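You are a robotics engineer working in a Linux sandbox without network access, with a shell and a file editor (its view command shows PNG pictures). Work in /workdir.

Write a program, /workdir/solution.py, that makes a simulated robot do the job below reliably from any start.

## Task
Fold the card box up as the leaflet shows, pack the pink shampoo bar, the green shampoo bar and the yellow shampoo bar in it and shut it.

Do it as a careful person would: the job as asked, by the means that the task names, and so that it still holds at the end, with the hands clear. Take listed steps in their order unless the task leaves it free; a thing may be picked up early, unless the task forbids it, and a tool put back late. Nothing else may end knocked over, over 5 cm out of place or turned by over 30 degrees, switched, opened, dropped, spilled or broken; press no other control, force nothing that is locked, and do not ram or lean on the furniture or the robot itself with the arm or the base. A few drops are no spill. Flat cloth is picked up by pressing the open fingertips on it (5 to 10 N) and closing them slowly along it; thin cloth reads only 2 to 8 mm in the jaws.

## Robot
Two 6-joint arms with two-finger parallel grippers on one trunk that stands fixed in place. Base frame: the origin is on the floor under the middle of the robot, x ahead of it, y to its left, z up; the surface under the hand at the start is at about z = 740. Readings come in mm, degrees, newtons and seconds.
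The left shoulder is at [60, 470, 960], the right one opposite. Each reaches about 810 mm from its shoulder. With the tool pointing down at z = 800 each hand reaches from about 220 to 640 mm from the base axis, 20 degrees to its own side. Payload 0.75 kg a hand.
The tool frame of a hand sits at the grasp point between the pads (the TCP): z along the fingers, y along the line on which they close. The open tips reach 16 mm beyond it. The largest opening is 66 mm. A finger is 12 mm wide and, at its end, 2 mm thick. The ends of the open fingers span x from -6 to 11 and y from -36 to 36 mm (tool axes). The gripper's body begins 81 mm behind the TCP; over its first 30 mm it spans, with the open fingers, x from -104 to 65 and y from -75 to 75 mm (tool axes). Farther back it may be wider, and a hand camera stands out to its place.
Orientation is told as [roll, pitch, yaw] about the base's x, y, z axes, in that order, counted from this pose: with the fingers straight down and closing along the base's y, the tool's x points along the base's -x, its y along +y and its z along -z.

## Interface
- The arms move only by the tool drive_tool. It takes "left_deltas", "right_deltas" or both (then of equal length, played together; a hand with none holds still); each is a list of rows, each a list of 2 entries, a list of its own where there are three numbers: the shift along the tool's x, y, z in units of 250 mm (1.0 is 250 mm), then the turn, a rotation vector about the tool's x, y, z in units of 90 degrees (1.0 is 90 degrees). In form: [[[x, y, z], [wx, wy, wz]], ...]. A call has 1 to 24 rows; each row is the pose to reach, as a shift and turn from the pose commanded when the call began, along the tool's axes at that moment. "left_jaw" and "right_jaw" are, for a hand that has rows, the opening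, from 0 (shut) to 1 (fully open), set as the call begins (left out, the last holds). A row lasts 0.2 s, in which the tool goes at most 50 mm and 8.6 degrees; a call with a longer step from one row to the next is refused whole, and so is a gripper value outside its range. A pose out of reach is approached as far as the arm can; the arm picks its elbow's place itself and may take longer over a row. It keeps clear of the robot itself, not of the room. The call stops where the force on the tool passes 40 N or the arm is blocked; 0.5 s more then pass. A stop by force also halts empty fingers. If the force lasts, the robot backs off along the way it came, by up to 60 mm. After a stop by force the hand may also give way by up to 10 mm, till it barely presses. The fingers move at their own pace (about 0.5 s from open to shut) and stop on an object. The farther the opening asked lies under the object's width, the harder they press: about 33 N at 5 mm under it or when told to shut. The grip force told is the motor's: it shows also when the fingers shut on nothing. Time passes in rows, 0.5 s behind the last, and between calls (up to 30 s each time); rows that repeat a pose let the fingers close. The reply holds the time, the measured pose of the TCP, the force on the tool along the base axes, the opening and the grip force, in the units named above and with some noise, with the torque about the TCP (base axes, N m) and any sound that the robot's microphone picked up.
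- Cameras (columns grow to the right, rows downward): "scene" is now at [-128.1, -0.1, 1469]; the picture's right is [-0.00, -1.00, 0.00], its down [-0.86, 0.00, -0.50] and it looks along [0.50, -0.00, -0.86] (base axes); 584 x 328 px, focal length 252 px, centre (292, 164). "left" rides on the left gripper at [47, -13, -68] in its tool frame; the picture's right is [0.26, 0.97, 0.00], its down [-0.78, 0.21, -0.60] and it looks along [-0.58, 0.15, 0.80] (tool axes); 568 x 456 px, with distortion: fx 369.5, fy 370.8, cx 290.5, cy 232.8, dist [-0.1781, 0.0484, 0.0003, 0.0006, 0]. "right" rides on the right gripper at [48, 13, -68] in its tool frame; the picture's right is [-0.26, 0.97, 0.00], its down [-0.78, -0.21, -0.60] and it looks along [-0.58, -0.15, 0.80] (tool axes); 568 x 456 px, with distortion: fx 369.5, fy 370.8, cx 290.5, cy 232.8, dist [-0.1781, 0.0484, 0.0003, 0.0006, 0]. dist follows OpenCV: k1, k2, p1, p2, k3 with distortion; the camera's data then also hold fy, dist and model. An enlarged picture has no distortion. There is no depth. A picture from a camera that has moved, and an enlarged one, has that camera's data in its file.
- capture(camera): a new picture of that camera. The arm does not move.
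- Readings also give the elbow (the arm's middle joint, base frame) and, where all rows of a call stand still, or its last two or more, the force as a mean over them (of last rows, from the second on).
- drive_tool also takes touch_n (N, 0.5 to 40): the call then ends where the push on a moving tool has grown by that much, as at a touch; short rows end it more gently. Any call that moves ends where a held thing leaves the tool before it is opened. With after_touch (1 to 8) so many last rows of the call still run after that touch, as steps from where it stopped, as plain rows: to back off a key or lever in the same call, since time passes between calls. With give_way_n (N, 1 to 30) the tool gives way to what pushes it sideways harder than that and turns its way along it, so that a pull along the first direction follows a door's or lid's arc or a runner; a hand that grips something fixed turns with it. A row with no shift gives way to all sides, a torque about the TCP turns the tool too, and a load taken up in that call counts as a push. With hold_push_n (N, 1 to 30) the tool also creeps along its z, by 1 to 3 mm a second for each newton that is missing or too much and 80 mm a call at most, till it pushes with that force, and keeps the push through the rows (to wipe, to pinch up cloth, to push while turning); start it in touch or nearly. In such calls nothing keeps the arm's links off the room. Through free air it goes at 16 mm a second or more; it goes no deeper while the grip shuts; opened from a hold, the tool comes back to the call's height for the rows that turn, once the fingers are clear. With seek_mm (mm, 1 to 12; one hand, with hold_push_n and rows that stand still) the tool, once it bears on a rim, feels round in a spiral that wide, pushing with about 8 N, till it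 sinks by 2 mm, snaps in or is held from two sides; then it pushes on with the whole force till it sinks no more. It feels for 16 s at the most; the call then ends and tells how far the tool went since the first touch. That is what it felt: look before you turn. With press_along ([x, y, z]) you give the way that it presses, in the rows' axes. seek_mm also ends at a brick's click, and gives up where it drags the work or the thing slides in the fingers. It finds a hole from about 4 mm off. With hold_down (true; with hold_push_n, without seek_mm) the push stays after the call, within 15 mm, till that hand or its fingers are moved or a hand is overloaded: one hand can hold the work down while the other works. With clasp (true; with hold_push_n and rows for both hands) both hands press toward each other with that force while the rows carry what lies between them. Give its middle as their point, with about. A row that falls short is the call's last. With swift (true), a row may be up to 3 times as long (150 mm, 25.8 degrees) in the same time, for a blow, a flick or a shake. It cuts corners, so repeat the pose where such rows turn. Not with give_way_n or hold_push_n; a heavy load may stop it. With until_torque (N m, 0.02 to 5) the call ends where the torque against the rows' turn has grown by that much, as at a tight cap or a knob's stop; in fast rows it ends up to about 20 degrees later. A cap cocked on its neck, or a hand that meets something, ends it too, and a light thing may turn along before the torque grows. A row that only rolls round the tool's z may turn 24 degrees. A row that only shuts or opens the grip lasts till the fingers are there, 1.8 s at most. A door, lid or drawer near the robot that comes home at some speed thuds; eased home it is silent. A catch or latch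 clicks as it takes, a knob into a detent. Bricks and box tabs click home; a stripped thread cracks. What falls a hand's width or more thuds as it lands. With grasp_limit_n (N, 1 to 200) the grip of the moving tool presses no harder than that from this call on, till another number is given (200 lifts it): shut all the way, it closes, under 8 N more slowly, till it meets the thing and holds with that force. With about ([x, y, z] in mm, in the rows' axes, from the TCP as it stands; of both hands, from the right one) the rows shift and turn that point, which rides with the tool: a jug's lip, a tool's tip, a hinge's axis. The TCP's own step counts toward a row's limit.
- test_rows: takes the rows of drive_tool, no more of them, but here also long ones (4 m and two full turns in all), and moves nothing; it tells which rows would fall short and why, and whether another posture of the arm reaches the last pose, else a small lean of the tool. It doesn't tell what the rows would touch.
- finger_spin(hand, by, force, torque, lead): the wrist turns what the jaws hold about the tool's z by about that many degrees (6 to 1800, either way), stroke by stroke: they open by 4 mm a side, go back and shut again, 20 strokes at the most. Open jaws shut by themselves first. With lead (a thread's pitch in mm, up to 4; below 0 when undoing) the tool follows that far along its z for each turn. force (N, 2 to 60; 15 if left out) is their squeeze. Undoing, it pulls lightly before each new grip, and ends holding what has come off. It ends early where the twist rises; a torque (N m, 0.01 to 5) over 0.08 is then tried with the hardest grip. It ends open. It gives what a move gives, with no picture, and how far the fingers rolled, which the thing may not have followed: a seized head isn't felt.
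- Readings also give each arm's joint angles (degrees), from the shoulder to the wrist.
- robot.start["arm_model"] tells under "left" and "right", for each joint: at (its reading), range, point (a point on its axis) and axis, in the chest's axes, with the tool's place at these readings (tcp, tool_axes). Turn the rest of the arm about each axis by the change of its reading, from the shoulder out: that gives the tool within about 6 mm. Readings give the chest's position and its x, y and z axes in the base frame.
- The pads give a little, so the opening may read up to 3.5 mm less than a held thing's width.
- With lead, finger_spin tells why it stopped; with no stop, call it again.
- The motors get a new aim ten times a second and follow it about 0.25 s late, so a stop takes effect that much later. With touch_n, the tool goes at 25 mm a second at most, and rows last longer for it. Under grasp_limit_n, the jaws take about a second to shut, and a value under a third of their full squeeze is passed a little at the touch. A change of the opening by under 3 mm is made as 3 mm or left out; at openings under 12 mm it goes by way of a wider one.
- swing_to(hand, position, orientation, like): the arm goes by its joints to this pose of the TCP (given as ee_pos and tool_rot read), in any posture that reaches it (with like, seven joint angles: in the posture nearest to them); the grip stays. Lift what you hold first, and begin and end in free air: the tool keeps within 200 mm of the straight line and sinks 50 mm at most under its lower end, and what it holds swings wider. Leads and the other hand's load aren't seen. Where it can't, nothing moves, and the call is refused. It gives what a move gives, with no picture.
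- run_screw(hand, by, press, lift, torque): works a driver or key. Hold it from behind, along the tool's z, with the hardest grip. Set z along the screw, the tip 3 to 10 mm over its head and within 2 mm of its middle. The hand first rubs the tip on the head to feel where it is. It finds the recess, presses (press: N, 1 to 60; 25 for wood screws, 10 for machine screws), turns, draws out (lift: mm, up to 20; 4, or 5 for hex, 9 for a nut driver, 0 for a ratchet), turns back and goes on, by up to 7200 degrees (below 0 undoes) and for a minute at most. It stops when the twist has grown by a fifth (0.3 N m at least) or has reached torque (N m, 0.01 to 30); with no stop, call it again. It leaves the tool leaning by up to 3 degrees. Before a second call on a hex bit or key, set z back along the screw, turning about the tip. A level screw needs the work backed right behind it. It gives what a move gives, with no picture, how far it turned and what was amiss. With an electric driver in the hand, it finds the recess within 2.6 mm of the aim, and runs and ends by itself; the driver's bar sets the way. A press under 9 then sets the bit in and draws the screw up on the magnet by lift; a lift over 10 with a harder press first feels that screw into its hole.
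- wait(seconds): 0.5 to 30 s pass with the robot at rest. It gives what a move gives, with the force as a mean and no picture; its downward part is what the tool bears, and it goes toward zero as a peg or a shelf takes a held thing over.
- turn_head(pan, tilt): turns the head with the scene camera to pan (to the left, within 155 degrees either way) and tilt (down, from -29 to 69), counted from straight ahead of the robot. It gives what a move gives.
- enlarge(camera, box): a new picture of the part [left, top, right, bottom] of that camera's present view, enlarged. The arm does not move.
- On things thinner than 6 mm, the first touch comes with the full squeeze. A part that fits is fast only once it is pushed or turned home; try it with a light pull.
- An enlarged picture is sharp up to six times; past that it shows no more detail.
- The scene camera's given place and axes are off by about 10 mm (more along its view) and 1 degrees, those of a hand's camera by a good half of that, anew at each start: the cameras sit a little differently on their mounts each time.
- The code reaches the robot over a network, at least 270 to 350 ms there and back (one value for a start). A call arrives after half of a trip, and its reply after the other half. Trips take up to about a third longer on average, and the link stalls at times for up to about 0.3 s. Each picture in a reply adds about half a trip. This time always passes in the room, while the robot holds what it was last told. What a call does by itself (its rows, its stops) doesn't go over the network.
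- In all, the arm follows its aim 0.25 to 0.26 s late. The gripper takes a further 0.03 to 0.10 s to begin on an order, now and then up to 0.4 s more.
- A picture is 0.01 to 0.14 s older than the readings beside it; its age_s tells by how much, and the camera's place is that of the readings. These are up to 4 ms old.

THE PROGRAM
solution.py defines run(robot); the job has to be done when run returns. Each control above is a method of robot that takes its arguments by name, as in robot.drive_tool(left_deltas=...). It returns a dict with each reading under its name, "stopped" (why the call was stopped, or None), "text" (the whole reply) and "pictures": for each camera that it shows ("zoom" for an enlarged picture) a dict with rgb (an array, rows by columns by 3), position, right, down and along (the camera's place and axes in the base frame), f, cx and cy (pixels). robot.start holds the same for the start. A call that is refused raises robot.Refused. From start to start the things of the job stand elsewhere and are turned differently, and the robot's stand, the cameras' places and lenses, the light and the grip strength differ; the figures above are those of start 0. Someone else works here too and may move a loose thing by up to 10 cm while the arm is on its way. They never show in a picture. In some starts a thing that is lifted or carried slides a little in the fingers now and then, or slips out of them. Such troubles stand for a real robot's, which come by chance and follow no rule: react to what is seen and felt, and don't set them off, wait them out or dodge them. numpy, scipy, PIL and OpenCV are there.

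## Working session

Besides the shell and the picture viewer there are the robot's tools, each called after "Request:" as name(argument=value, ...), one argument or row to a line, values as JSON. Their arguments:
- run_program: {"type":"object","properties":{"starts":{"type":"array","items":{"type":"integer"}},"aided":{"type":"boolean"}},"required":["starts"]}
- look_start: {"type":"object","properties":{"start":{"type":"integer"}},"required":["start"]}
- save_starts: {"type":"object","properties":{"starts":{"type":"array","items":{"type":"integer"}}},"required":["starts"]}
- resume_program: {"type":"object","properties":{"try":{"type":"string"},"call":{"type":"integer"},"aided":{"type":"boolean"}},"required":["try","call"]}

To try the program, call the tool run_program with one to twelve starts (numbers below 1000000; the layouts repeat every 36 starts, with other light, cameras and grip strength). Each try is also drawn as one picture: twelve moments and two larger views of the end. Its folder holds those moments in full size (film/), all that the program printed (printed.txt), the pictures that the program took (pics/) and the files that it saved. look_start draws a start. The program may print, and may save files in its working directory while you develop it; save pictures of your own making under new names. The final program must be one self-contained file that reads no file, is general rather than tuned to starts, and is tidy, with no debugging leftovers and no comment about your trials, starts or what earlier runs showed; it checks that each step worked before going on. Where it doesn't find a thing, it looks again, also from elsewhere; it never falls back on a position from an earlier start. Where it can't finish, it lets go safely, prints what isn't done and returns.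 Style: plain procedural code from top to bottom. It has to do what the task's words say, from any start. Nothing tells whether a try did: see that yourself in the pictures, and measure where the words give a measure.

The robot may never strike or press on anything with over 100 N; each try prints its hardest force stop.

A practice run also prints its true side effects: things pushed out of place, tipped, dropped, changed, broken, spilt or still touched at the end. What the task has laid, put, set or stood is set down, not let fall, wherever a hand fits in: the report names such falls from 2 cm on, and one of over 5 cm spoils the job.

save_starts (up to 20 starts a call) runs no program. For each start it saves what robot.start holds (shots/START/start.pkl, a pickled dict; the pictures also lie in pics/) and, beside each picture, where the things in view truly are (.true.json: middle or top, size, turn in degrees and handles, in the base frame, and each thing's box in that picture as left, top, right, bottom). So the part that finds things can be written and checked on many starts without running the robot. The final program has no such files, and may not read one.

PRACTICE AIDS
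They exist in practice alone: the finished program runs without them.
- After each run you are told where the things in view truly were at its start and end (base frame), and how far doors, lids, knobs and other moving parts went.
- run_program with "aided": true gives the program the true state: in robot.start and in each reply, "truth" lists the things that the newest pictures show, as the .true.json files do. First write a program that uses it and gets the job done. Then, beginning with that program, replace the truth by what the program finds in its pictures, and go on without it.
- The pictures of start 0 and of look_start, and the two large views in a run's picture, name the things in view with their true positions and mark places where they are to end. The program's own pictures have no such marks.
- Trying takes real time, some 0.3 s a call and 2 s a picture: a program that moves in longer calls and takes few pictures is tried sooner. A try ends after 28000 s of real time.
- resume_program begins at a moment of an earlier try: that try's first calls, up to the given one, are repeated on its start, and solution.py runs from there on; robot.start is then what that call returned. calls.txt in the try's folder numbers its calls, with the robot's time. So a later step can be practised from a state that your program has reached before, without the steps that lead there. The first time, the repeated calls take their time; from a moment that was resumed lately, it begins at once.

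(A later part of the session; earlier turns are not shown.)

```bash
cd /workdir; cat src/2_sight.py
```

```text
# ---------------------------------------------------------------- the box as hinged panels

CARD = 3.


def mirrored(half):
    return [(-u, v) for u, v in half] + half[::-1]


def list_panels():
    """Each panel's parent, a point on its crease, its outward direction and its flat outline."""
    tabbed = [(93, -123.4), (91, -165.1), (70.5, -165.1), (69, -168.2), (37, -168.2), (35.5, -165.1)]
    panels = {
        'base': (None, (0, 0), (0, 0), mirrored([(96.5, 71.5), (96.5, -71.5)])),
        'front': ('base', (0, -71.5), (0, -1), mirrored([(98, -71.5), (98, -116.6)])),
        'top': ('front', (0, -116.6), (0, -1), mirrored([(94, -116.6), (94, -123.4)])),
        'inner': ('top', (0, -123.4), (0, -1), mirrored(tabbed)),
        'back': ('base', (0, 71.5), (0, 1), mirrored([(96.5, 116.6), (96.5, 71.5)])),
        'lid': ('back', (0, 116.6), (0, 1), mirrored([(92.3, 249.6), (92.3, 116.6)])),
        'flap': ('lid', (0, 249.6), (0, 1), mirrored([(75.4, 286.3), (86.5, 249.6)]))}
    wing = [(92.3, 123.5), (101, 124.5), (112, 133.5), (121.5, 146), (128, 164), (128, 229.6), (92.3, 242.6)]
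    front_ear = [(99.3, -68.2), (99.3, -126), (129.3, -126), (139.8, -106.5), (139.8, -68.2)]
    back_ear = [(139.8, 68.2), (139.8, 100), (129.3, 120.6), (99.3, 120.6), (99.3, 68.2)]
    side = [(96.5, -68.2), (141.5, -68.2), (141.5, 68.2), (96.5, 68.2)]
    for s in (1, -1):
        for name, parent, at, out, outline in (
                ('side', 'base', (96.5, 0), (s, 0), side),
                ('wing', 'lid', (92.3, 190), (s, 0), wing),
                ('front ear', ('side', s), (120, -68.2), (0, -1), front_ear),
                ('back ear', ('side', s), (120, 68.2), (0, 1), back_ear)):
            panels[name, s] = (parent, (s * at[0], at[1]), out, [(s * u, v) for u, v in outline[::s]])
    return {name: (parent, vec(*at, CARD / 2), vec(*out, 0), np.array(outline, float))
            for name, (parent, at, out, outline) in panels.items()}


PANELS = list_panels()
NAMES = list(PANELS)
CUT, CREASE, SLOT = range(3)


def list_marks():
    """Points along all cut edges, creases and slots: place, direction, kind and panel."""
    lines = [(vec(38 * s, -64), vec(68 * s, -64), SLOT, 0) for s in (1, -1)]
    for k, (name, (_, _, _, outline)) in enumerate(PANELS.items()):
        for a, b in zip(outline, np.roll(outline, -1, 0)):
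            hinges = [other for other, (parent, at, out, _) in PANELS.items() if name in (other, parent)
                      and parent and max(abs((end - at[:2]) @ out[:2]) for end in (a, b)) < .1]
            if hinges in ([], [name]) and np.linalg.norm(b - a) > 12:
                lines.append((a, b, CREASE if hinges else CUT, k))
    marks = []
    for a, b, kind, k in lines:
        length = np.linalg.norm(b - a)
        for x in np.linspace(4.5, length - 4.5, int(length / 6)):
            marks.append((*(a + unit(b - a) * x), CARD / 2, *unit(b - a), 0, kind, k))
    marks = np.array(marks)
    return SimpleNamespace(at=marks[:, :3], along=marks[:, 3:6], kind=marks[:, 6], panel=marks[:, 7].astype(int))


def draw_blank():
    """A map of the flat blank, one cell to the mm, that holds each panel's number."""
    cells = np.full((600, 600), -1, np.int32)
    for k, (_, _, _, outline) in enumerate(PANELS.values()):
        cv2.fillPoly(cells, [np.int32((outline + 300) * 16)], k, shift=4)
    return cells


MARKS = list_marks()
BLANK = draw_blank()
box = SimpleNamespace(p=np.zeros(3), yaw=0., angle=dict.fromkeys(NAMES, 0.), unsure={})


def on_box(u, v, z):
    return box.p + rot(UP * box.yaw) @ (u, v, z)


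def along_box(u, v, z=0):
    return rot(UP * box.yaw) @ (u, v, z)


def folded(angle):
    """The rotation and shift that take each panel from the flat blank to its place."""
    turns, shifts = [np.eye(3)], [np.zeros(3)]
    for name, (parent, at, out, _) in list(PANELS.items())[1:]:
        k, R = NAMES.index(parent), rot(vec(out[1], -out[0], 0) * angle[name])
        turns.append(turns[k] @ R)
        shifts.append(shifts[k] + turns[k] @ (at - R @ at))
    return np.array(turns), np.array(shifts)


def placed(frames, panel, points):
    return np.einsum('nij,nj->ni', frames[0][panel], points) + frames[1][panel]


def hanging_on(names):
    """These panels and all that hang on them."""
    moved = set(names)
    for name, (parent, *_) in PANELS.items():
        if parent in moved:
            moved.add(name)
    return moved


def borne_by(names):
    """Which marks move with these panels."""
    return np.isin(MARKS.panel, [NAMES.index(name) for name in hanging_on(names)])


def crossings(frames, eye, points, panel):
    """Whether another panel lies before each point as seen from the eye, and whether one lies behind."""
    before, behind = np.zeros(len(points), bool), np.zeros(len(points), bool)
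    for k, (R, shift) in enumerate(zip(*frames)):
        start, ray = (eye - shift) @ R, (points - eye) @ R
        for face in (0, CARD):
            s = (face - start[2]) / np.where(np.abs(ray[:, 2]) < 1e-6, 1e-6, ray[:, 2])
            cell = np.clip(start[:2] + s[:, None] * ray[:, :2] + 300.5, 0, 599).astype(int)
            hit = (BLANK[cell[:, 1], cell[:, 0]] == k) & (panel != k) & (s > 0)
            before |= hit & (s < 1)
            behind |= hit & (s >= 1)
    return before, behind


# ---------------------------------------------------------------- finding the box in a picture

def camera_of(picture):
    """The pose of the camera as it is told."""
    u, _, v = np.linalg.svd(np.column_stack([picture[key] for key in ('right', 'down', 'along')]))
    return vec(*picture['position']), u @ v


def project(picture, camera, points):
    d = (points - camera[0]) @ camera[1]
    depth = np.maximum(d[..., 2], 1)
    x, y = d[..., 0] / depth, d[..., 1] / depth
    r2 = x * x + y * y
    k1, k2, p1, p2, k3 = picture.get('dist', np.zeros(5))
    scale = 1 + r2 * (k1 + r2 * (k2 + r2 * k3))
    x, y = x * scale + 2 * p1 * x * y + p2 * (r2 + 2 * x * x), y * scale + p1 * (r2 + 2 * y * y) + 2 * p2 * x * y
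    pixels = np.stack([picture['f'] * x + picture['cx'], picture.get('fy', picture['f']) * y + picture['cy']], -1)
    return np.where((r2 < 2.5)[..., None], pixels, -1e4)


def sample(image, pixels):
    flat = np.float32(pixels).reshape(len(pixels), -1, 2)
    values = cv2.remap(image, flat[..., 0], flat[..., 1], cv2.INTER_LINEAR, borderValue=(0, 0, 0, 0))
    return values.reshape(*pixels.shape[:-1], -1)


def rays_of(picture, pixels):
    """The directions, in the camera's axes, in which these pixels look."""
    K = np.array([[picture['f'], 0, picture['cx']], [0, picture.get('fy', picture['f']), picture['cy']], [0, 0, 1]])
    flat = cv2.undistortPoints(np.float64(pixels).reshape(-1, 1, 2), K, vec(*picture.get('dist', np.zeros(5))))
    return np.dstack([flat, np.ones(len(flat))[:, None]]).reshape(*np.shape(pixels)[:-1], 3)


def meets(camera, rays, solid):
    """Which rays meet a convex solid, given as rows (a, b, c, d) for a x + b y + c z <= d."""
    solid = np.array(solid, float)
    closing = rays @ (solid[:, :3] @ camera[1]).T + 1e-9
    distance = (solid[:, 3] - solid[:, :3] @ camera[0]) / closing
    return np.where(closing < 0, distance, 0).max(-1).clip(0) < np.where(closing > 0, distance, 1e9).min(-1)


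def prepare(picture, solids):
    """Add layers to a picture: lightness, brownness, where the robot does not hide things, and hue
    relative to the table.  solids are known parts of the robot, each with the camera's pose in its frame."""
    colour = np.log(cv2.GaussianBlur(np.float32(picture['rgb']), (0, 0), .7) + 4)
    light, warm = colour.mean(2), colour[..., 0] - colour[..., 2]
    bright = np.percentile(light, 80)
    grey = cv2.GaussianBlur(warm, (0, 0), 2) < .62 * np.median(warm[light > bright - .3])
    black = np.uint8((light < bright - .75) & grey | (light < bright - 1.45))
    black = cv2.morphologyEx(black, cv2.MORPH_OPEN, np.ones((11, 11)))
    rows, columns = light.shape
    rays = rays_of(picture, np.dstack(np.meshgrid(np.arange(1.5, columns, 4), np.arange(1.5, rows, 4))))
    for camera, solid in solids:
        black |= cv2.resize(np.uint8(meets(camera, rays, solid)), (columns, rows))
    clear = 1 - cv2.dilate(black, np.ones((7, 7)))
    hue = -np.diff(colour, axis=2)
    hue -= np.median(hue[light > np.percentile(light, 65)], axis=0)
    return {**picture, 'layers': np.dstack([light, warm - .3 * light, np.float32(clear)]), 'hue': hue}


def in_box_frame(camera, p, yaw):
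    R = rot(UP * yaw)
    return (camera[0] - p) @ R, R.T @ camera[1]


def visible_marks(picture, eye, angle, chosen):
    """How the chosen marks should look from a camera in the box frame; hidden ones are left out."""
    frames = folded(angle)
    index = np.flatnonzero(chosen)
    panel, kind = MARKS.panel[index], MARKS.kind[index]
    point = placed(frames, panel, MARKS.at[index])
    along, face = np.einsum('nij,nj->ni', frames[0][panel], MARKS.along[index]), frames[0][panel, :, 2]
    out, view = np.cross(along, face), eye[0] - point
    bend = np.abs([angle[NAMES[k]] for k in panel])
    rounded = (kind == CREASE) & (bend > 25)
    aside = np.cross(along, view)
    aside *= (np.sign((aside * out).sum(1)) / np.linalg.norm(aside, axis=1))[:, None]
    out = np.where(rounded[:, None], aside, out)
    edge_shows = (kind == CUT) & ((out * view).sum(1) > 0)
    face_side = np.sign((face * view).sum(1))
    lift = np.where(edge_shows | rounded | (kind == SLOT), 0, face_side * CARD / 2)
    point = point + face * lift[:, None] + out * rounded[:, None] * CARD / 2
    pixel = project(picture, eye, point)
    step, step_out, step_face = (project(picture, eye, point + d) - pixel for d in (along, out, face))
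    normal = step[:, ::-1] * (1, -1) / (np.linalg.norm(step, axis=1, keepdims=True) + 1e-9)
    normal *= np.where((step_out * normal).sum(1) < 0, -1, 1)[:, None]
    scale = (step_out * normal).sum(1)
    edge = (kind == CUT) | rounded
    band = np.where(edge, edge_shows * CARD * np.abs((step_face * normal).sum(1)), 3 * scale)
    hidden, _ = crossings(frames, eye[0], point + np.where(edge[:, None], out, face), panel)
    outlined = edge & (scale > .3) & ~np.logical_or(*crossings(frames, eye[0], point + 4 * out, panel))
    keep = (~hidden & (pixel > 4).all(1) & (pixel < vec(*picture['rgb'].shape[1::-1]) - 5).all(1)
            & (np.linalg.norm(step, axis=1) > .25)
            & np.where(edge, (band > 1) | outlined, (band > 1) & (bend < 12) & (face_side > 0)))
    fields = dict(index=index, panel=panel, edge=edge, point=point, pixel=pixel, step=step, normal=normal, band=band,
                  open=outlined, fluted=edge_shows & (np.abs(MARKS.along[index, 1]) > .6), flat_point=MARKS.at[index] + lift[:, None] * UP)
    return SimpleNamespace(**{name: values[keep] for name, values in fields.items()})


def evidence(picture, marks, reach):
    """How much each mark looks as it should, at each pixel up to reach across it; nan where hidden.
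    A cut edge shows as a dark line, as a row of flutes, or as a step from brown to the table's colour."""
    across = marks.band[:, None] * vec(-.5, -.2, .2, .5) + vec(-1.5, 0, 0, 1.5)
    across = np.arange(-reach, reach + 1)[None, :, None] + across[:, None, :]
    pixels = (marks.pixel[:, None, None, None] + across[..., None, None] * marks.normal[:, None, None, None]
              + np.linspace(-5, 5, 9)[:, None] * marks.step[:, None, None, None])
    samples = sample(picture['layers'], pixels)
    light, brown, clear = np.moveaxis(samples.mean(3), -1, 0)
    ripple = np.abs(np.diff(samples[..., 0], 2, axis=3)).mean(3)
    dark_line = (np.minimum(light[..., 0], light[..., 3]) - light[..., 1:3].mean(-1)) * np.where(
        marks.edge, np.clip(marks.band - .5, 0, 1) / .2, 1 / .06)[:, None]
    flutes = (ripple[..., 1:3].mean(-1) - np.maximum(ripple[..., 0], ripple[..., 3])) / FL
    fluted = (marks.fluted * np.clip(marks.band - 1.2, 0, 1))[:, None]
    colour_step = np.minimum((brown[..., 0] - brown[..., 3]) / .12, 2) * marks.open[:, None]
    value = (1 - fluted) * dark_line + fluted * (np.minimum(flutes, 3) + DK * dark_line.clip(0, 1)) + colour_step
    return np.where(clear.min(-1) > .99, value, np.nan)


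FL, DK = .04, .3


def search(picture, camera, reach, yaws, skip=(), cell=2.):
    """The best place of the box near its last one, by sliding its marks over a view from above."""
    n, r = int((340 + reach) / cell), int(reach / cell)
    y, x = np.mgrid[-n:n + 1, -n:n + 1] * cell
    pixels = project(picture, camera, box.p + np.dstack([x, y, np.full_like(x, CARD / 2)]))
    light, brown, clear = cv2.split(picture['layers'])
    lines = cv2.morphologyEx(light, cv2.MORPH_BLACKHAT, np.ones((9, 9)))
    lines, brown, clear = cv2.split(sample(cv2.GaussianBlur(np.dstack([lines, brown, clear]), (0, 0), 1.2), pixels))
    clear = cv2.erode(np.float32(clear > .99), np.ones((5, 5)))
    slope = np.dstack(np.gradient(cv2.GaussianBlur(brown, (0, 0), 1))[::-1])
    slope = cv2.GaussianBlur(slope * (clear / (np.linalg.norm(slope, axis=2) + .015))[..., None], (0, 0), 1)
    lines = clear * lines / (lines + .15)
    lines = 2 * (cv2.GaussianBlur(lines, (0, 0), 1) - cv2.GaussianBlur(lines, (0, 0), 5))
    wide = dict(f=1e3, cx=2e3, cy=2e3, rgb=np.empty((4000, 4000, 0)))
    best = (-np.inf,)
    for yaw in yaws:
        eye, R = in_box_frame(camera, box.p, yaw), rot(UP * yaw)
        marks = visible_marks(wide, eye, box.angle, ~borne_by(skip))
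        rays = [np.c_[(marks.pixel + d - 2e3) / 1e3, np.ones(len(marks.pixel))] @ (R @ eye[1]).T
                for d in (0, marks.step, marks.normal)]
        at, ahead, beside = ((R @ eye[0] + ray * (CARD / 2 - eye[0][2]) / np.minimum(ray[:, 2:], -.01))[:, :2]
                             for ray in rays)
        score = np.zeros((2 * r + 1, 2 * r + 1), np.float32)
        for (i, j), step, out, band, is_open in zip(np.int32(at / cell + n + .5), ahead - at, beside - at,
                                                    marks.band * marks.edge, marks.open):
            if r <= min(i, j) and max(i, j) <= 2 * n - r:
                window = np.s_[j - r:j + r + 1, i - r:i + r + 1]
                normal = unit((step[1], -step[0]))
                if is_open:
                    score -= slope[window] @ np.float32(normal * np.sign(normal @ out))
                if band > 1:
                    score += lines[window]
        j, i = np.unravel_index(score.argmax(), score.shape)
        if score[j, i] > best[0]:
            best = (score[j, i], box.p + vec(i - r, j - r, 0) * cell, yaw)
    return best[1:]


def best_shape(picture, eye, angle, options):
    """Of several sets of angles, the one whose edges the picture bears out best, and its lead over
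    the quite different ones.  Edges that belong to the rest of the box count for nothing."""
    chosen = borne_by(options[0])
    rest = visible_marks(picture, eye, angle, ~chosen)
    taken = np.zeros(picture['rgb'].shape[:2], np.uint8)
    strokes = rest.pixel[rest.edge, None] + rest.step[rest.edge, None] * vec(-3, 3)[:, None]
    cv2.polylines(taken, list(np.int32(strokes.round())), False, 1, 4)

    def support(shape):
        marks = visible_marks(picture, eye, {**angle, **shape}, chosen)
        if len(marks.index) == 0:
            return 0
        own = marks.edge & (taken[tuple(np.int32(marks.pixel.round()).T[::-1])] == 0)
        return np.nansum((np.clip(evidence(picture, marks, 1).max(1), 0, 1.5) - .4) * own)

    scores = np.array([support(shape) for shape in options])
    values = np.array([list(shape.values()) for shape in options]).cumsum(1)
    best = scores.argmax()
    rivals = scores[np.abs(values - values[best])[:, [0, -1]].max(1) > 14]
    return options[best], scores[best] - rivals.max(initial=0)


def refine(picture, camera, p, yaw, angle, spread, skip=(), reaches=(8, 5, 3, 3)):
    """Fit the model to the picture's edges.  spread tells how far the box (x, y, yaw), the camera
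    (shift, turn) and each crease may be from the values given."""
    free = np.flatnonzero(spread)
    x = np.zeros(len(spread))

    def state(x):
        moved = (camera[0] + x[3:6], rot(x[6:9]) @ camera[1])
        bent = {name: angle[name] + d for name, d in zip(NAMES, x[9:])}
        return in_box_frame(moved, p + vec(x[0], x[1], 0), yaw + x[2]), bent

    def across(x, marks):
        eye, bent = state(x)
        return (project(picture, eye, placed(folded(bent), marks.panel, marks.flat_point)) * marks.normal).sum(1)

    for reach in reaches:
        marks = visible_marks(picture, *state(x), ~borne_by(skip))
        if len(marks.index) < 15:
            return None
        value = evidence(picture, marks, reach)
        shown = ~np.isnan(value[:, reach - 1:reach + 2]).any(1)
        value = np.pad(value, ((0, 0), (1, 1)), constant_values=np.nan)
        peak = np.nan_to_num(value[:, 1:-1], nan=-9).argmax(1) + 1
        low, top, high = (value[np.arange(len(peak)), peak + d] for d in (-1, 0, 1))
        found = (top > .35) & (low + high < 2 * top)
        shift = np.where(found, peak - 1 - reach + (low - high) / (2 * (low + high) - 4 * top - 1e-9), 0)
        error = -shift
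        here = across(x, marks)
        J = np.array([across(x + .05 * np.eye(len(x))[k], marks) - here for k in free]).T / .05
        for _ in range(6):
            weight = found * np.where(marks.edge, 1, .5) / (1 + (error * 4 / reach) ** 2)
            information = J.T @ (J * weight[:, None]) + np.diag(spread[free] ** -2.)
            change = -np.linalg.solve(information, J.T @ (weight * error) + x[free] / spread[free] ** 2)
            x[free] += change
            error = error + J @ change
    doubt = np.zeros(len(x))
    doubt[free] = np.sqrt(np.diag(np.linalg.inv(information)))
    cut = shown & marks.edge
    matched = cut & found & (np.abs(error) < 1.5)
    return SimpleNamespace(p=p + vec(x[0], x[1], 0), yaw=yaw + x[2], angle=state(x)[1], eye=state(x)[0],
                           doubt=doubt, information=information, marks=marks, error=error,
                           shown=marks.index[cut], matched=marks.index[matched],
                           quality=matched.sum() / (cut.sum() + 8))
```

```bash
cd /workdir; cat src/3_look.py
```

```text
# ---------------------------------------------------------------- looking

LENS = {'left': (vec(47, -13, -68), unit((-.58, .15, .8))), 'right': (vec(48, 13, -68), unit((-.58, -.15, .8)))}
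PLATE = [(1, 0, 0, 180), (0, 0, 1, 836), (0, 0, -1, -810)]
OUTLINE = np.array([(u, v, CARD) for *_, outline in PANELS.values() for u, v in outline])
OUTLINE_PANEL = np.array([k for k, (*_, outline) in enumerate(PANELS.values()) for _ in outline])


def spread(place=(0, 0, 0), camera=(0, 0, 0, 0, 0, 0), creases=0):
    return np.r_[place, camera, 0, np.zeros(len(NAMES) - 1) + creases]


def corners(p, yaw):
    """All corners of the box as it is folded now, were it to stand at this place."""
    return p + placed(folded(box.angle), OUTLINE_PANEL, OUTLINE) @ rot(UP * yaw).T


def scene_picture(points, margin):
    """An enlarged picture from the head that shows these points and a margin round them."""
    around = [points + vec(x, y, 0) * margin for x in (-1, 1) for y in (-1, 1)]
    pixels = project(rig.scene, rig.scene_pose, np.vstack(around))
    size = vec(*rig.scene['rgb'].shape[1::-1])
    half = size / 2 * min(1, (np.ptp(pixels, axis=0) / size).max())
    middle = np.clip((pixels.min(0) + pixels.max(0)) / 2, half, size - half)
    reply = call('enlarge', camera='scene', box=[int(x) for x in np.r_[middle - half, middle + half]])
    return prepare(reply['pictures']['zoom'], [(rig.scene_pose, PLATE)])


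def finger(side, opening):
    """A finger's wedge in the tool frame, a little enlarged."""
    return [(0, 0, 1, TIP + 1), (1, 0, .3, 11.5), (-1, 0, .3, 11.5),
            (0, -side, -.1, -opening / 2), (0, side, .45, opening / 2 + 10.5)]


def hand_picture(hand):
    """A picture from a hand, with the joint readings and the camera's told place on the gripper."""
    picture = call('capture', camera=hand)['pictures'][hand]
    (p, R), (at, facing), arm = read_pose(hand), camera_of(picture), arms[hand]
    picture = {**picture, 'hand': hand, 'joints': read_joints(hand), 'mount': ((at - p) @ R, R.T @ facing)}
    mount = (picture['mount'][0] + arm.mount[:3], rot(arm.mount[3:]) @ picture['mount'][1])
    return prepare(picture, [(hand_camera(picture, arm.offset, arm.mount), PLATE)]
                   + [(mount, finger(side, width(hand))) for side in (1, -1)])


def hand_camera(picture, offset, mount):
    p, R = forward(picture['hand'], picture['joints'] + offset)[:2]
    at, facing = picture['mount']
    return p + R @ (at + mount[:3]), R @ rot(mount[3:]) @ facing


def view_of(hand, target, R, distance):
    """The pose from which the hand's camera looks straight at a target."""
    at, along = LENS[hand]
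    return target - R @ (at + along * distance), R


def find_blank():
    """Find the flat blank anywhere before the robot, from the head alone."""
    for pan, tilt in ((0, 58), (-15, 52), (15, 64)):
        call('turn_head', pan=pan, tilt=tilt)
        rig.scene = call('capture', camera='scene')['pictures']['scene']
        rig.scene_pose = camera_of(rig.scene)
        box.p = vec(380, -130, TABLE)
        picture = scene_picture(box.p + np.array([(0, 250, 0), (0, -300, 0)]), 260)
        box.p, box.yaw = search(picture, rig.scene_pose, 260, np.arange(0, 360, 3.), cell=4.)
        fit = blank_from_head((15, 15, 15, 1, 1, 1))
        if fit:
            return fit
    raise Trouble('the blank was not found')


def blank_from_head(camera_spread):
    picture = scene_picture(corners(box.p, box.yaw), 25)
    p, yaw = search(picture, rig.scene_pose, 24, box.yaw + np.arange(-4, 4.1))
    fit = refine(picture, rig.scene_pose, p, yaw, box.angle, spread((30, 30, 3), camera_spread))
    if fit and fit.quality > .55:
        box.p, box.yaw = fit.p, fit.yaw
        return fit
    return None


def calibration_views(hand, count=11):
    """Safe and well spread poses from which the hand's camera sees the blank."""
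    chance, views = np.random.default_rng(0), []
    for _ in range(20000):
        target = on_box(chance.uniform(-80, 80), chance.uniform(-110, 200), 0)
        tipped = rot(rot(UP * chance.uniform(0, 360)) @ (chance.uniform(0, 45), 0, 0))
        p, R = view_of(hand, target, tipped @ rot(UP * chance.uniform(0, 360)) @ DOWN, chance.uniform(190, 270))
        if (R @ LENS[hand][1])[2] < -.72 and p[2] > TABLE + 100 and 280 < p[0] < 480 and leeway(hand, p, R) > 10:
            q = inverse(hand, p, R)
            if q[2] > 25 and abs(q[3]) < 80 and q[4] > 25 and abs(q[5]) < 150:
                views.append((q[5], (p, R)))
        if len(views) == count:
            break
    return [view for _, view in sorted(views, key=lambda view: view[0])]


def sighting(picture, reach):
    """Where a hand's camera stood relative to the blank, and the weight of that measurement."""
    arm = arms[picture['hand']]
    camera = hand_camera(picture, arm.offset, arm.mount)
    p, yaw = search(picture, camera, reach, box.yaw + np.linspace(-1, 1, 11) * reach / 6)
    fit = refine(picture, in_box_frame(camera, p, yaw), np.zeros(3), 0, box.angle,
                 spread(camera=(30, 30, 30, 6, 6, 6)), reaches=(14, 10, 6, 4, 3, 3))
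    if not fit or fit.quality < .55:
        return None
    doubt = np.linalg.inv(fit.information) + np.diag([.4, .4, .4, .01, .01, .01])
    return picture, fit.eye, np.linalg.cholesky(np.linalg.inv(doubt)).T


def fit_arms(sightings):
    """The joint offsets, camera mounts and place of the blank that explain all sightings."""
    usual = np.r_[np.tile([3] * 6 + [5] * 3 + [.8] * 3, 2), 40, 40, 4]

    def misfit(x):
        errors = [x / usual]
        for picture, eye, weight in sightings:
            own = x[:24].reshape(2, 2, 6)[HANDS.index(picture['hand'])]
            at, facing = in_box_frame(hand_camera(picture, *own), box.p + vec(*x[24:26], 0), box.yaw + x[26])
            errors.append(weight @ np.r_[at - eye[0], rotvec(facing @ eye[1].T)])
        return np.concatenate(errors)

    x = np.zeros(27)
    for loss in ('soft_l1', 'cauchy'):
        x = least_squares(misfit, x, loss=loss, f_scale=2.5, x_scale=usual, max_nfev=25).x
    for hand, own in zip(HANDS, x[:24].reshape(2, 2, 6)):
        arms[hand].offset, arms[hand].mount = own
    errors = np.linalg.norm(misfit(x)[27:].reshape(-1, 6), axis=1)
    box.p, box.yaw = box.p + vec(*x[24:26], 0), box.yaw + x[26]
    return errors


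def calibrate():
    """Measure both arms and all three cameras against the flat blank."""
    for _ in range(3):
        before = find_blank()
        pictures = []
        for hand in HANDS:
            for view in calibration_views(hand):
                travel(hand, view, hold=1)
                pictures.append(hand_picture(hand))
            park(hand)
        after = blank_from_head((15, 15, 15, 1, 1, 1))
        if not after or np.linalg.norm(after.eye[1].T @ after.eye[0] - before.eye[1].T @ before.eye[0]) > 6:
            continue
        for reach in (60, 20):
            sightings = list(filter(None, (sighting(picture, reach) for picture in pictures)))
            errors = fit_arms(sightings)
        good = [picture['hand'] for (picture, _, _), error in zip(sightings, errors) if error < 8]
        for hand in HANDS:
            restart(hand, arms[hand].sent)
        if min(good.count(hand) for hand in HANDS) >= 6:
            R = rot(UP * box.yaw)
            rig.scene_pose = (box.p + R @ after.eye[0], R @ after.eye[1])
            return
    raise Trouble('the arms could not be measured against the blank')


def expect(options):
    """Note that some creases may have turned, to one of these sets of angles."""
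    box.unsure = {names: shapes for names, shapes in box.unsure.items() if not set(names) & set(options[0])}
    box.unsure[tuple(options[0])] = options


def sweep(name, low, high):
    return [{name: angle} for angle in np.arange(low, high + 1., 2)]


def observe(picture, camera, camera_spread, reach):
    """Update the box from a picture, if it shows it well."""
    doubted = [name for names in box.unsure for name in names]
    bent = hanging_on(doubted + [name for name in NAMES if abs(box.angle[name]) > 5])
    loose = np.array([name in bent for name in NAMES[1:]])
    yaws = box.yaw + np.linspace(-1, 1, 2 * (reach // 10) + 5) * (4 + reach / 5)
    p, yaw = search(picture, camera, reach, yaws, doubted)
    fit = refine(picture, camera, p, yaw, box.angle, spread((8, 8, 3), camera_spread, 1.5 * loose), doubted)
    if not fit:
        return False
    angle, leads = dict(fit.angle), {}
    for names in sorted(box.unsure, key=lambda names: NAMES.index(names[0])):
        shape, leads[names] = best_shape(picture, fit.eye, angle, box.unsure[names])
        angle.update(shape)
    fit = refine(picture, camera, fit.p, fit.yaw, angle, spread((8, 8, 3), camera_spread, 3 * loose), (), (4, 3, 3))
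    if not fit or fit.quality < .45 or fit.doubt[:2].max() > 2:
        return False
    doubt = dict(zip(NAMES, fit.doubt[9:]))
    box.p, box.yaw = fit.p, fit.yaw
    box.angle.update({name: fit.angle[name] for name in doubted})
    for names, lead_over_others in leads.items():
        if lead_over_others > 2 and doubt[names[0]] < 1.5:
            del box.unsure[names]
    return True


def glance(hand, target, R, distance):
    """A picture of a target from a hand, and its camera; from nearer the shoulder if need be."""
    p = view_of(hand, target, R, distance)[0]
    p[2] = max(p[2], TABLE + 105)
    inward = unit((SHOULDER[hand] - p) * (1, 1, 0))
    views = [(p + inward * back + (out, 0, 0), R) for back in range(0, 121, 20) for out in (0, 40)]
    travel(hand, next((view for view in views if comfortable(hand, *view)), views[0]), jaw=OPEN, hold=1)
    return look_now(hand)


def look_now(hand):
    picture = hand_picture(hand)
    return picture, hand_camera(picture, arms[hand].offset, arms[hand].mount)


def seen_from_hand(hand, target, R):
    return observe(*glance(hand, on_box(*target), R, 290), (.01, .01, 1.5, .3, .3, .01), 20)


def look():
    """Find the box from the head, farther afield if it is not where it was.  Creases that the head
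    cannot make out are looked at with the right hand."""
    park('right')
    if not any(observe(scene_picture(corners(box.p, box.yaw), reach), rig.scene_pose, (.5, .5, .5, .02, .02, .02),
                       reach) for reach in (20, 130)):
        raise Trouble('the box is not seen as it should be')
    for turn in (90, 30, 140):
        if box.unsure:
            seen_from_hand('right', (0, 40, 10), rot(UP * turn) @ DOWN)
    box.unsure = {}
    park('right')


def look_from_hand(hand, target, R):
    """Look at a place on the box, holding the tool much as for the work there."""
    if not seen_from_hand(hand, target, R) or box.unsure:
        park(hand)
        if hand == 'right':
            look()
        seen_from_hand(hand, target, R)
```

```bash
cd /workdir; cat src/4_fold.py
```

```text
# ---------------------------------------------------------------- working at a crease

def crease_at(hand, u, v, outward, facing=None):
    """A hand's way of working at a crease.  Its fingers close across the crease; the outer one is on
    the side of the panel that folds.  facing, if given, is the way that the tool's x should point."""
    crease = SimpleNamespace(hand=hand, origin=on_box(u, v, 0), out=along_box(*outward), side=1)
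    x = tilted(crease, 0)[:, 0]
    wanted = along_box(*facing) if facing else SHOULDER[hand] - crease.origin
    if x @ wanted < 0:
        crease.side = -1
    return crease


def tilted(crease, tilt):
    """The tool's axes, tilted so that the fingers point outward."""
    return axes(crease.out * sin(tilt) - UP * cos(tilt), crease.side * crease.out)


def inner_tip(crease, x, z, tilt, opening):
    """The pose with the inner fingertip at x outward from the crease and z over the table."""
    return tips_at(crease.origin + crease.out * x + UP * z, tilted(crease, tilt), -crease.side, opening)


def outer_tip(crease, x, z, tilt, opening):
    return tips_at(crease.origin + crease.out * x + UP * z, tilted(crease, tilt), crease.side, opening)


def tip_place(crease, which):
    """Where the inner (-1) or outer (1) fingertip is: outward from the crease, and over the table."""
    d = fingertip(crease.hand, which * crease.side) - crease.origin
    return vec(d @ crease.out, d[2])


def force(crease, outward, up):
    return crease.out * outward + UP * up


def turned(angle, x, z=0):
    """A point (x outward, z up) of a panel after the panel has turned about its crease."""
    return vec(x * cos(angle) - z * sin(angle), x * sin(angle) + z * cos(angle))


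HINGE = vec(0, CARD / 2)


# ---------------------------------------------------------------- moving the box over the table

job = SimpleNamespace(near=0., far=0., obstacles=np.zeros((0, 3)), slots={})
WHOLE, BUILT = (-145, 145, -172, 290, 0), (-104, 104, -80, 290, 0)


def intrusion(p, yaw, room):
    """How deep the board, the bars or the far end of the free table reach into the room that a step
    needs: rectangles (u, u, v, v, height under which things do no harm)."""
    depth = max(0, corners(p, yaw)[:, 0].max() - job.far)
    u, v, z = ((job.obstacles - p) @ rot(UP * yaw)).T
    for u0, u1, v0, v1, height in room:
        depth += np.min([u - u0, u1 - u, v - v0, v1 - v], axis=0)[z > height].max(initial=0)
    return depth


def carried(goal, p, yaw):
    """A pose at the box, were the box moved to another place."""
    R = rot(UP * (yaw - box.yaw))
    return p + R @ (goal[0] - box.p), R @ goal[1]


def choose_place(wish, poses, room, yaws):
    """The place nearest to a wish where the hands reach these poses and there is room, and its cost."""
    def cost(place):
        p, yaw = place
        stays = 25 * (p is box.p)
        return np.linalg.norm(p[:2] - wish) + 3 * abs(wrap(yaw - 180)) + 20 * intrusion(p, yaw, room) - stays

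    def works(place):
        moved = [(hand, *carried(goal, *place)) for hand, goal in poses]
        tips = [p + R @ (0, side * OPEN / 2, TIP) for _, p, R in moved for side in (1, -1)]
        return (all(tip[0] > job.near or tip[2] > TABLE + 15 for tip in tips)
                and all(comfortable(*goal) for goal in moved))

    nearest = max(290, 10 * int(job.near / 10) + 50)
    places = [(vec(x, y, TABLE), yaw) for x in range(nearest, 490, 10) for y in range(-330, 0, 10) for yaw in yaws]
    costs = sorted((cost(place), k) for k, place in enumerate(places + [(box.p, box.yaw)]))
    for value, k in costs:
        place = places[k] if k < len(places) else (box.p, box.yaw)
        if works(place):
            return value, place
    return np.inf, None


def lean_on(hand, point, toward, lean, push, facing=None):
    """Hold the card down with the shut fingers, which point down and along the box direction toward."""
    crease = crease_at(hand, *point, toward, facing)
    travel(hand, inner_tip(crease, 0, 75, lean, 0), jaw=0, grasp_limit_n=200)
    go(hand, inner_tip(crease, 0, 11, lean, 0))
    press(hand, inner_tip(crease, 0, CARD, lean, 0), push)


def drag(p):
    """Slide the flat blank under a light press."""
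    def tip(at, z):
        outward = (at - SHOULDER['right']) * (1, 1, 0)
        lean = np.clip(np.linalg.norm(outward) / 6 - 75, 0, 26)
        return tips_at(at + UP * z, axes(unit(outward) * sin(lean) - UP * cos(lean), np.cross(UP, outward)))

    start = on_box(0, 20, 0)
    travel('right', tip(start, 75), jaw=0, grasp_limit_n=200)
    go('right', tip(start, 11))
    press('right', tip(start, CARD), 7)
    drive('right', [tip(at, CARD) for at in np.linspace(start, start + 1.05 * (p - box.p), 6)[1:]],
          push=5 * unit(p - box.p) - 7 * UP, step=15, hold=1)
    rise('right', 90)
    box.p = p


def side_pinch(s, v, facing, radius=24):
    angle = box.angle['side', s]
    return inner_tip(crease_at('right', 96.5 * s, v, (s, 0), (0, facing)), *HINGE + turned(angle, radius), angle - 90, 0)


def carry(p, yaw):
    """Take a raised side by its faces and slide the box to a place.  A half turn goes in two parts,
    with the lid passing on the robot's side."""
    turn = wrap(yaw - box.yaw - 80) + 80
    if turn > 110:
        carry((box.p + p) / 2, box.yaw + turn / 2)
        look()
        return carry(p, yaw)
    ways = []
    for swerve, s, facing, v in itertools.product((0, 25), (1, -1), (1, -1), (30, -20)):
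        hold, places = side_pinch(s, v, facing), []
        for share in np.linspace(0, 1, 11)[1:]:
            at, toward = box.p + (p - box.p) * share, box.yaw + turn * share
            over = max(0, corners(at, toward)[:, 0].max() - job.far - 10)
            places.append((at + vec(swerve * sin(180 * share) - over * (share < 1), 0, 0), toward))
        path = [carried((hold[0] + 2 * UP, hold[1]), *place) for place in places]
        if box.angle['side', s] > 60 and all(comfortable('right', *goal) for goal in [hold] + path):
            rolls = [inverse('right', *goal)[5] for goal in [hold] + path]
            if np.abs(rolls).max() < 170 and np.abs(np.diff(rolls)).max() < 90:
                ways.append((np.abs(rolls).mean() - v + 10 * swerve, side_pinch(s, v, facing, 85), hold, path))
    if not ways:
        raise Trouble('there is no way to move the box')
    _, hover, hold, path = min(ways, key=lambda way: way[0])
    travel('right', hover, jaw=36, grasp_limit_n=200)
    go('right', hold)
    grip('right', 0, 4)
    if not 1 < width('right') < 6:
        raise Trouble('the side was missed')
    drive('right', path + [carried(hold, p, yaw)], step=20, turn=5, hold=1)
    box.p, box.yaw = p, yaw
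    grip('right', 30, 2)
    rise('right', 70)


def bring(wish, poses, room):
    """Put the box where the next step can be done, unless it is there already."""
    handle = max((-1, 1), key=lambda s: box.angle['side', s] > 60)
    _, place = choose_place(wish, poses + [('right', side_pinch(handle, 30, 1))], room, range(160, 211, 10))
    if not place:
        raise Trouble('there is no place for the next step')
    if place[0] is not box.p:
        look()
        carry(*place)


# ---------------------------------------------------------------- folding a panel up with one hand
#
# The inner fingertip holds the card down beside the crease.  The outer pad is shut against the
# panel's edge, and the hand tilts about the inner tip, which lifts the edge by friction.  The card
# springs part of the way back, so it takes a few strokes; the last one shuts the fingers on the
# upright panel and bends it far enough over to stay square.

def depth_on_pad(length, inset, angle, tilt):
    return length * sin(angle - tilt) - inset * sin(tilt) - CARD / 2 * cos(tilt)


def span(length, inset, angle, tilt):
    """The opening between an inner tip inset from the crease and the edge of a panel at this angle."""
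    return (turned(angle - tilt, length, -CARD / 2)[0] + inset * cos(tilt) - CARD / 2 * sin(tilt)
            - .105 * max(0, depth_on_pad(length, inset, angle, tilt)))


def feel_level(crease, inset):
    """Stand the inner tip on the card and the outer one on the table.  Returns height and tilt."""
    hand, push = crease.hand, force(crease, 0, -19)
    go(hand, inner_tip(crease, -inset, 9, 2, OPEN))
    press(hand, inner_tip(crease, -inset, CARD, 2, OPEN), 19)
    card = tip_place(crease, -1)[1]
    go(hand, outer_tip(crease, OPEN - inset, card - 2.5, -4.5, OPEN), push=push, hold=1, turn=2.5)
    table = tip_place(crease, 1)[1]
    tilt = level = np.degrees((table - card) / OPEN) + .35
    for _ in range(3):
        go(hand, inner_tip(crease, -inset, card, tilt, OPEN), push=push, hold=1, turn=1.5)
        inner, outer = tip_place(crease, -1)[1], tip_place(crease, 1)[1]
        if -.1 < outer - table < .9 and inner - card < .3:
            break
        tilt += level - np.degrees((outer - inner) / OPEN)
    return card, tilt


def stroke(crease, length, angle, top, curl):
    """One stroke on a panel that stands at this angle."""
    hand = crease.hand
    if angle < 6:
        inset = 56 - length
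        travel(hand, inner_tip(crease, -inset, 70, 2, OPEN), jaw=OPEN, grasp_limit_n=200)
        z, level = feel_level(crease, inset)
        angle, top = 0, min(top, 29)
    else:
        inset, level = min(31, 62 - turned(angle, length, -CARD / 2)[0]), 1
        opening = min(OPEN, span(length, inset, angle, level) + 8)
        travel(hand, inner_tip(crease, -inset, 70, level, opening), jaw=opening, grasp_limit_n=200)
        go(hand, inner_tip(crease, -inset, 9, level, opening))
        press(hand, inner_tip(crease, -inset, CARD, level, opening), 19)
        z = tip_place(crease, -1)[1]
    go(hand, inner_tip(crease, -inset, z, level, span(length, inset, angle, level)), jaw=0, grasp_limit_n=9,
       push=force(crease, -1.5, -19), hold=6, still=True)
    inset = width(hand) - span(length, 0, angle, level)
    crease.origin = crease.origin + crease.out * (tip_place(crease, -1)[0] + inset)
    depth = max(1, depth_on_pad(length, inset, angle, level))

    def lifted(tilt):
        return np.degrees(np.arcsin(min(1, (depth + inset * sin(tilt) + CARD / 2 * cos(tilt)) / length)))

    def opening_at(tilt):
        return span(length, inset, tilt + min(62, lifted(tilt)), tilt) - tilt / 20

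    drive(hand, [inner_tip(crease, -inset, z, tilt, opening_at(tilt)) for tilt in np.linspace(level, top, 15)[1:]],
          jaw=opening_at(top) - 7, push=force(crease, -3, -19), hold=1)
    opening = width(hand)
    if curl and angle > 35 and (lifted(top) > 55 or opening < opening_at(top) - 6):
        while opening > curl + 1 and width(hand) < opening + 4:
            opening = max(curl, opening - 6)
            go(hand, inner_tip(crease, -inset, z, top, opening + 1), jaw=opening - 2, grasp_limit_n=22,
               push=force(crease, -5, -17), hold=1, still=True)
    call('wait', seconds=3)
    first = min(OPEN, width(hand) + 4)
    for opening in np.linspace(first, OPEN, int((OPEN - first + 11.5) / 12) + 1):
        go(hand, inner_tip(crease, -inset, z, top, opening), jaw=opening, push=force(crease, 0, -9), still=True)
    drive(hand, [inner_tip(crease, -inset, 30, top, OPEN), inner_tip(crease, 8 - inset, 70, 0, OPEN)])


def stroke_poses(u, v, outward, length, top):
    """The poses of a stroke that ask most of the right arm."""
    crease = crease_at('right', u, v, outward)
    return ([('right', inner_tip(crease, length - 54, CARD, -5, OPEN))]
            + [('right', inner_tip(crease, -31, CARD, top - less, 30)) for less in (0, 8, 16)])


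def fold_up(name, u, v, outward, length, target, top, curl):
    """Stroke a panel until it stands at the target angle, or nearly so after two full strokes."""
    full = 0
    for _ in range(9):
        look_from_hand('right', (u / 3, v * .7, 10), tilted(crease_at('right', u, v, outward), 0))
        angle = box.angle[name]
        if angle >= target - 3 * full:
            return
        full += angle > target - 10
        expect(sweep(name, max(-2, angle - 16), min(108, angle + 70)))
        for ear in hanging_on([name]) - {name}:
            if angle > 30:
                expect(sweep(ear, -14, 0))
        stroke(crease_at('right', u, v, outward), length, angle, top, curl)
    raise Trouble(f'the panel stays at {angle:.0f} degrees')


def raise_side(s):
    fold_up(('side', s), 96.5 * s, 0, (s, 0), 45, 87, 42, 5)


def raise_sides():
    """Raise one side where the blank lies; with that as a handle, turn the blank square for the other."""
    if max(box.angle['side', s] for s in (1, -1)) < 60:
        plans = []
        for s in (1, -1):
            cost, place = choose_place((340, -200), stroke_poses(96.5 * s, 0, (s, 0), 45, 42), [WHOLE], [box.yaw])
            plans.append((cost + 50 * (along_box(s, 0)[0] < 0) - 3 * box.angle['side', s], s, place))
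        _, s, place = min(plans, key=lambda plan: plan[0])
        if not place:
            raise Trouble('there is no place to begin')
        if place[0] is not box.p:
            drag(place[0])
            look()
        raise_side(s)
    for s in sorted((1, -1), key=lambda s: -box.angle['side', s]):
        if box.angle['side', s] < 83:
            bring((375, -215), stroke_poses(96.5 * s, 0, (s, 0), 45, 42), [WHOLE])
            raise_side(s)


# ---------------------------------------------------------------- the four ears

EARS = [('back ear', -1), ('front ear', -1), ('back ear', 1), ('front ear', 1)]
EAR_GOAL = {'back ear': 90, 'front ear': 88.5}


def ear_pose(ear, angle, height, flip):
    """The pose that pinches an ear by its faces, from above, when it stands at this angle."""
    s, end = ear[1], 1 if ear[0] == 'back ear' else -1
    up = along_box(s * cos(89), 0, sin(89))
    out = along_box(0, end) * cos(angle) + along_box(-s * sin(89), 0, cos(89)) * sin(angle)
    return tips_at(on_box(96.5 * s, 68.2 * end, CARD / 2) + up * height + out * 38, axes(-up, np.cross(-up, flip * out)))


def turn_ear(ear, farthest):
    """Pinch an ear, turn it well past square, and let it go where it is to stand."""
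    def room(flip):
        poses = [ear_pose(ear, angle, 37, flip) for angle in np.linspace(-10, 168, 16)]
        least = min(leeway('right', *goal) for goal in poses)
        smooth = least > 0 and np.abs(np.diff([inverse('right', *goal) for goal in poses], axis=0)).max() < 40
        return min(12, least) + flip / 10 if smooth else -99

    flip, start, goal = max((1, -1), key=room), box.angle[ear], EAR_GOAL[ear[0]]
    expect(sweep(ear, start - 16, 104))
    travel('right', ear_pose(ear, start, 78, flip), jaw=30, grasp_limit_n=200)
    go('right', ear_pose(ear, start, 37, flip))
    grip('right', 0, 4)
    if width('right') > 1:
        for a, b, rest in ((start, farthest, 15), (farthest, goal, 0)):
            arc = np.linspace(a, b, int(abs(b - a) / 7) + 2)[1:]
            drive('right', [ear_pose(ear, angle, 37, flip) for angle in arc], turn=8, hold=rest)
        box.angle[ear] = goal
        expect(sweep(ear, 56, 104))
    grip('right', 20, 2)
    rise('right', 50)


def fold_ears():
    """The left hand holds the blank down while the right one turns the ears in."""
    holder = inner_tip(crease_at('left', -10, -155, (0, 1)), 0, CARD, 32, 0)
    poses = [('right', ear_pose(ear, angle, 37, 1)) for ear in EARS for angle in (0, 80, 160)]
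    bring((372, -215), poses + [('left', holder)], [WHOLE, (-45, 25, -205, -150, 12)])
    look()
    lean_on('left', (-10, -155), (0, 1), 32, 14, (1, 0))
    farthest = {ear: 161 if ear[0] == 'back ear' else 156 for ear in EARS}
    for _ in range(4):
        amiss = [ear for ear in EARS if abs(box.angle[ear] - EAR_GOAL[ear[0]]) > 3.5]
        if not amiss:
            rise('left', 80)
            return park('left')
        for ear in amiss:
            short = EAR_GOAL[ear[0]] - box.angle[ear]
            if 0 < short < 20:
                farthest[ear] = min(170, farthest[ear] + 1.7 * short)
            turn_ear(ear, farthest[ear] if short > 0 else 70 + 2 * short)
        look()
    raise Trouble('the ears do not stand square')
```

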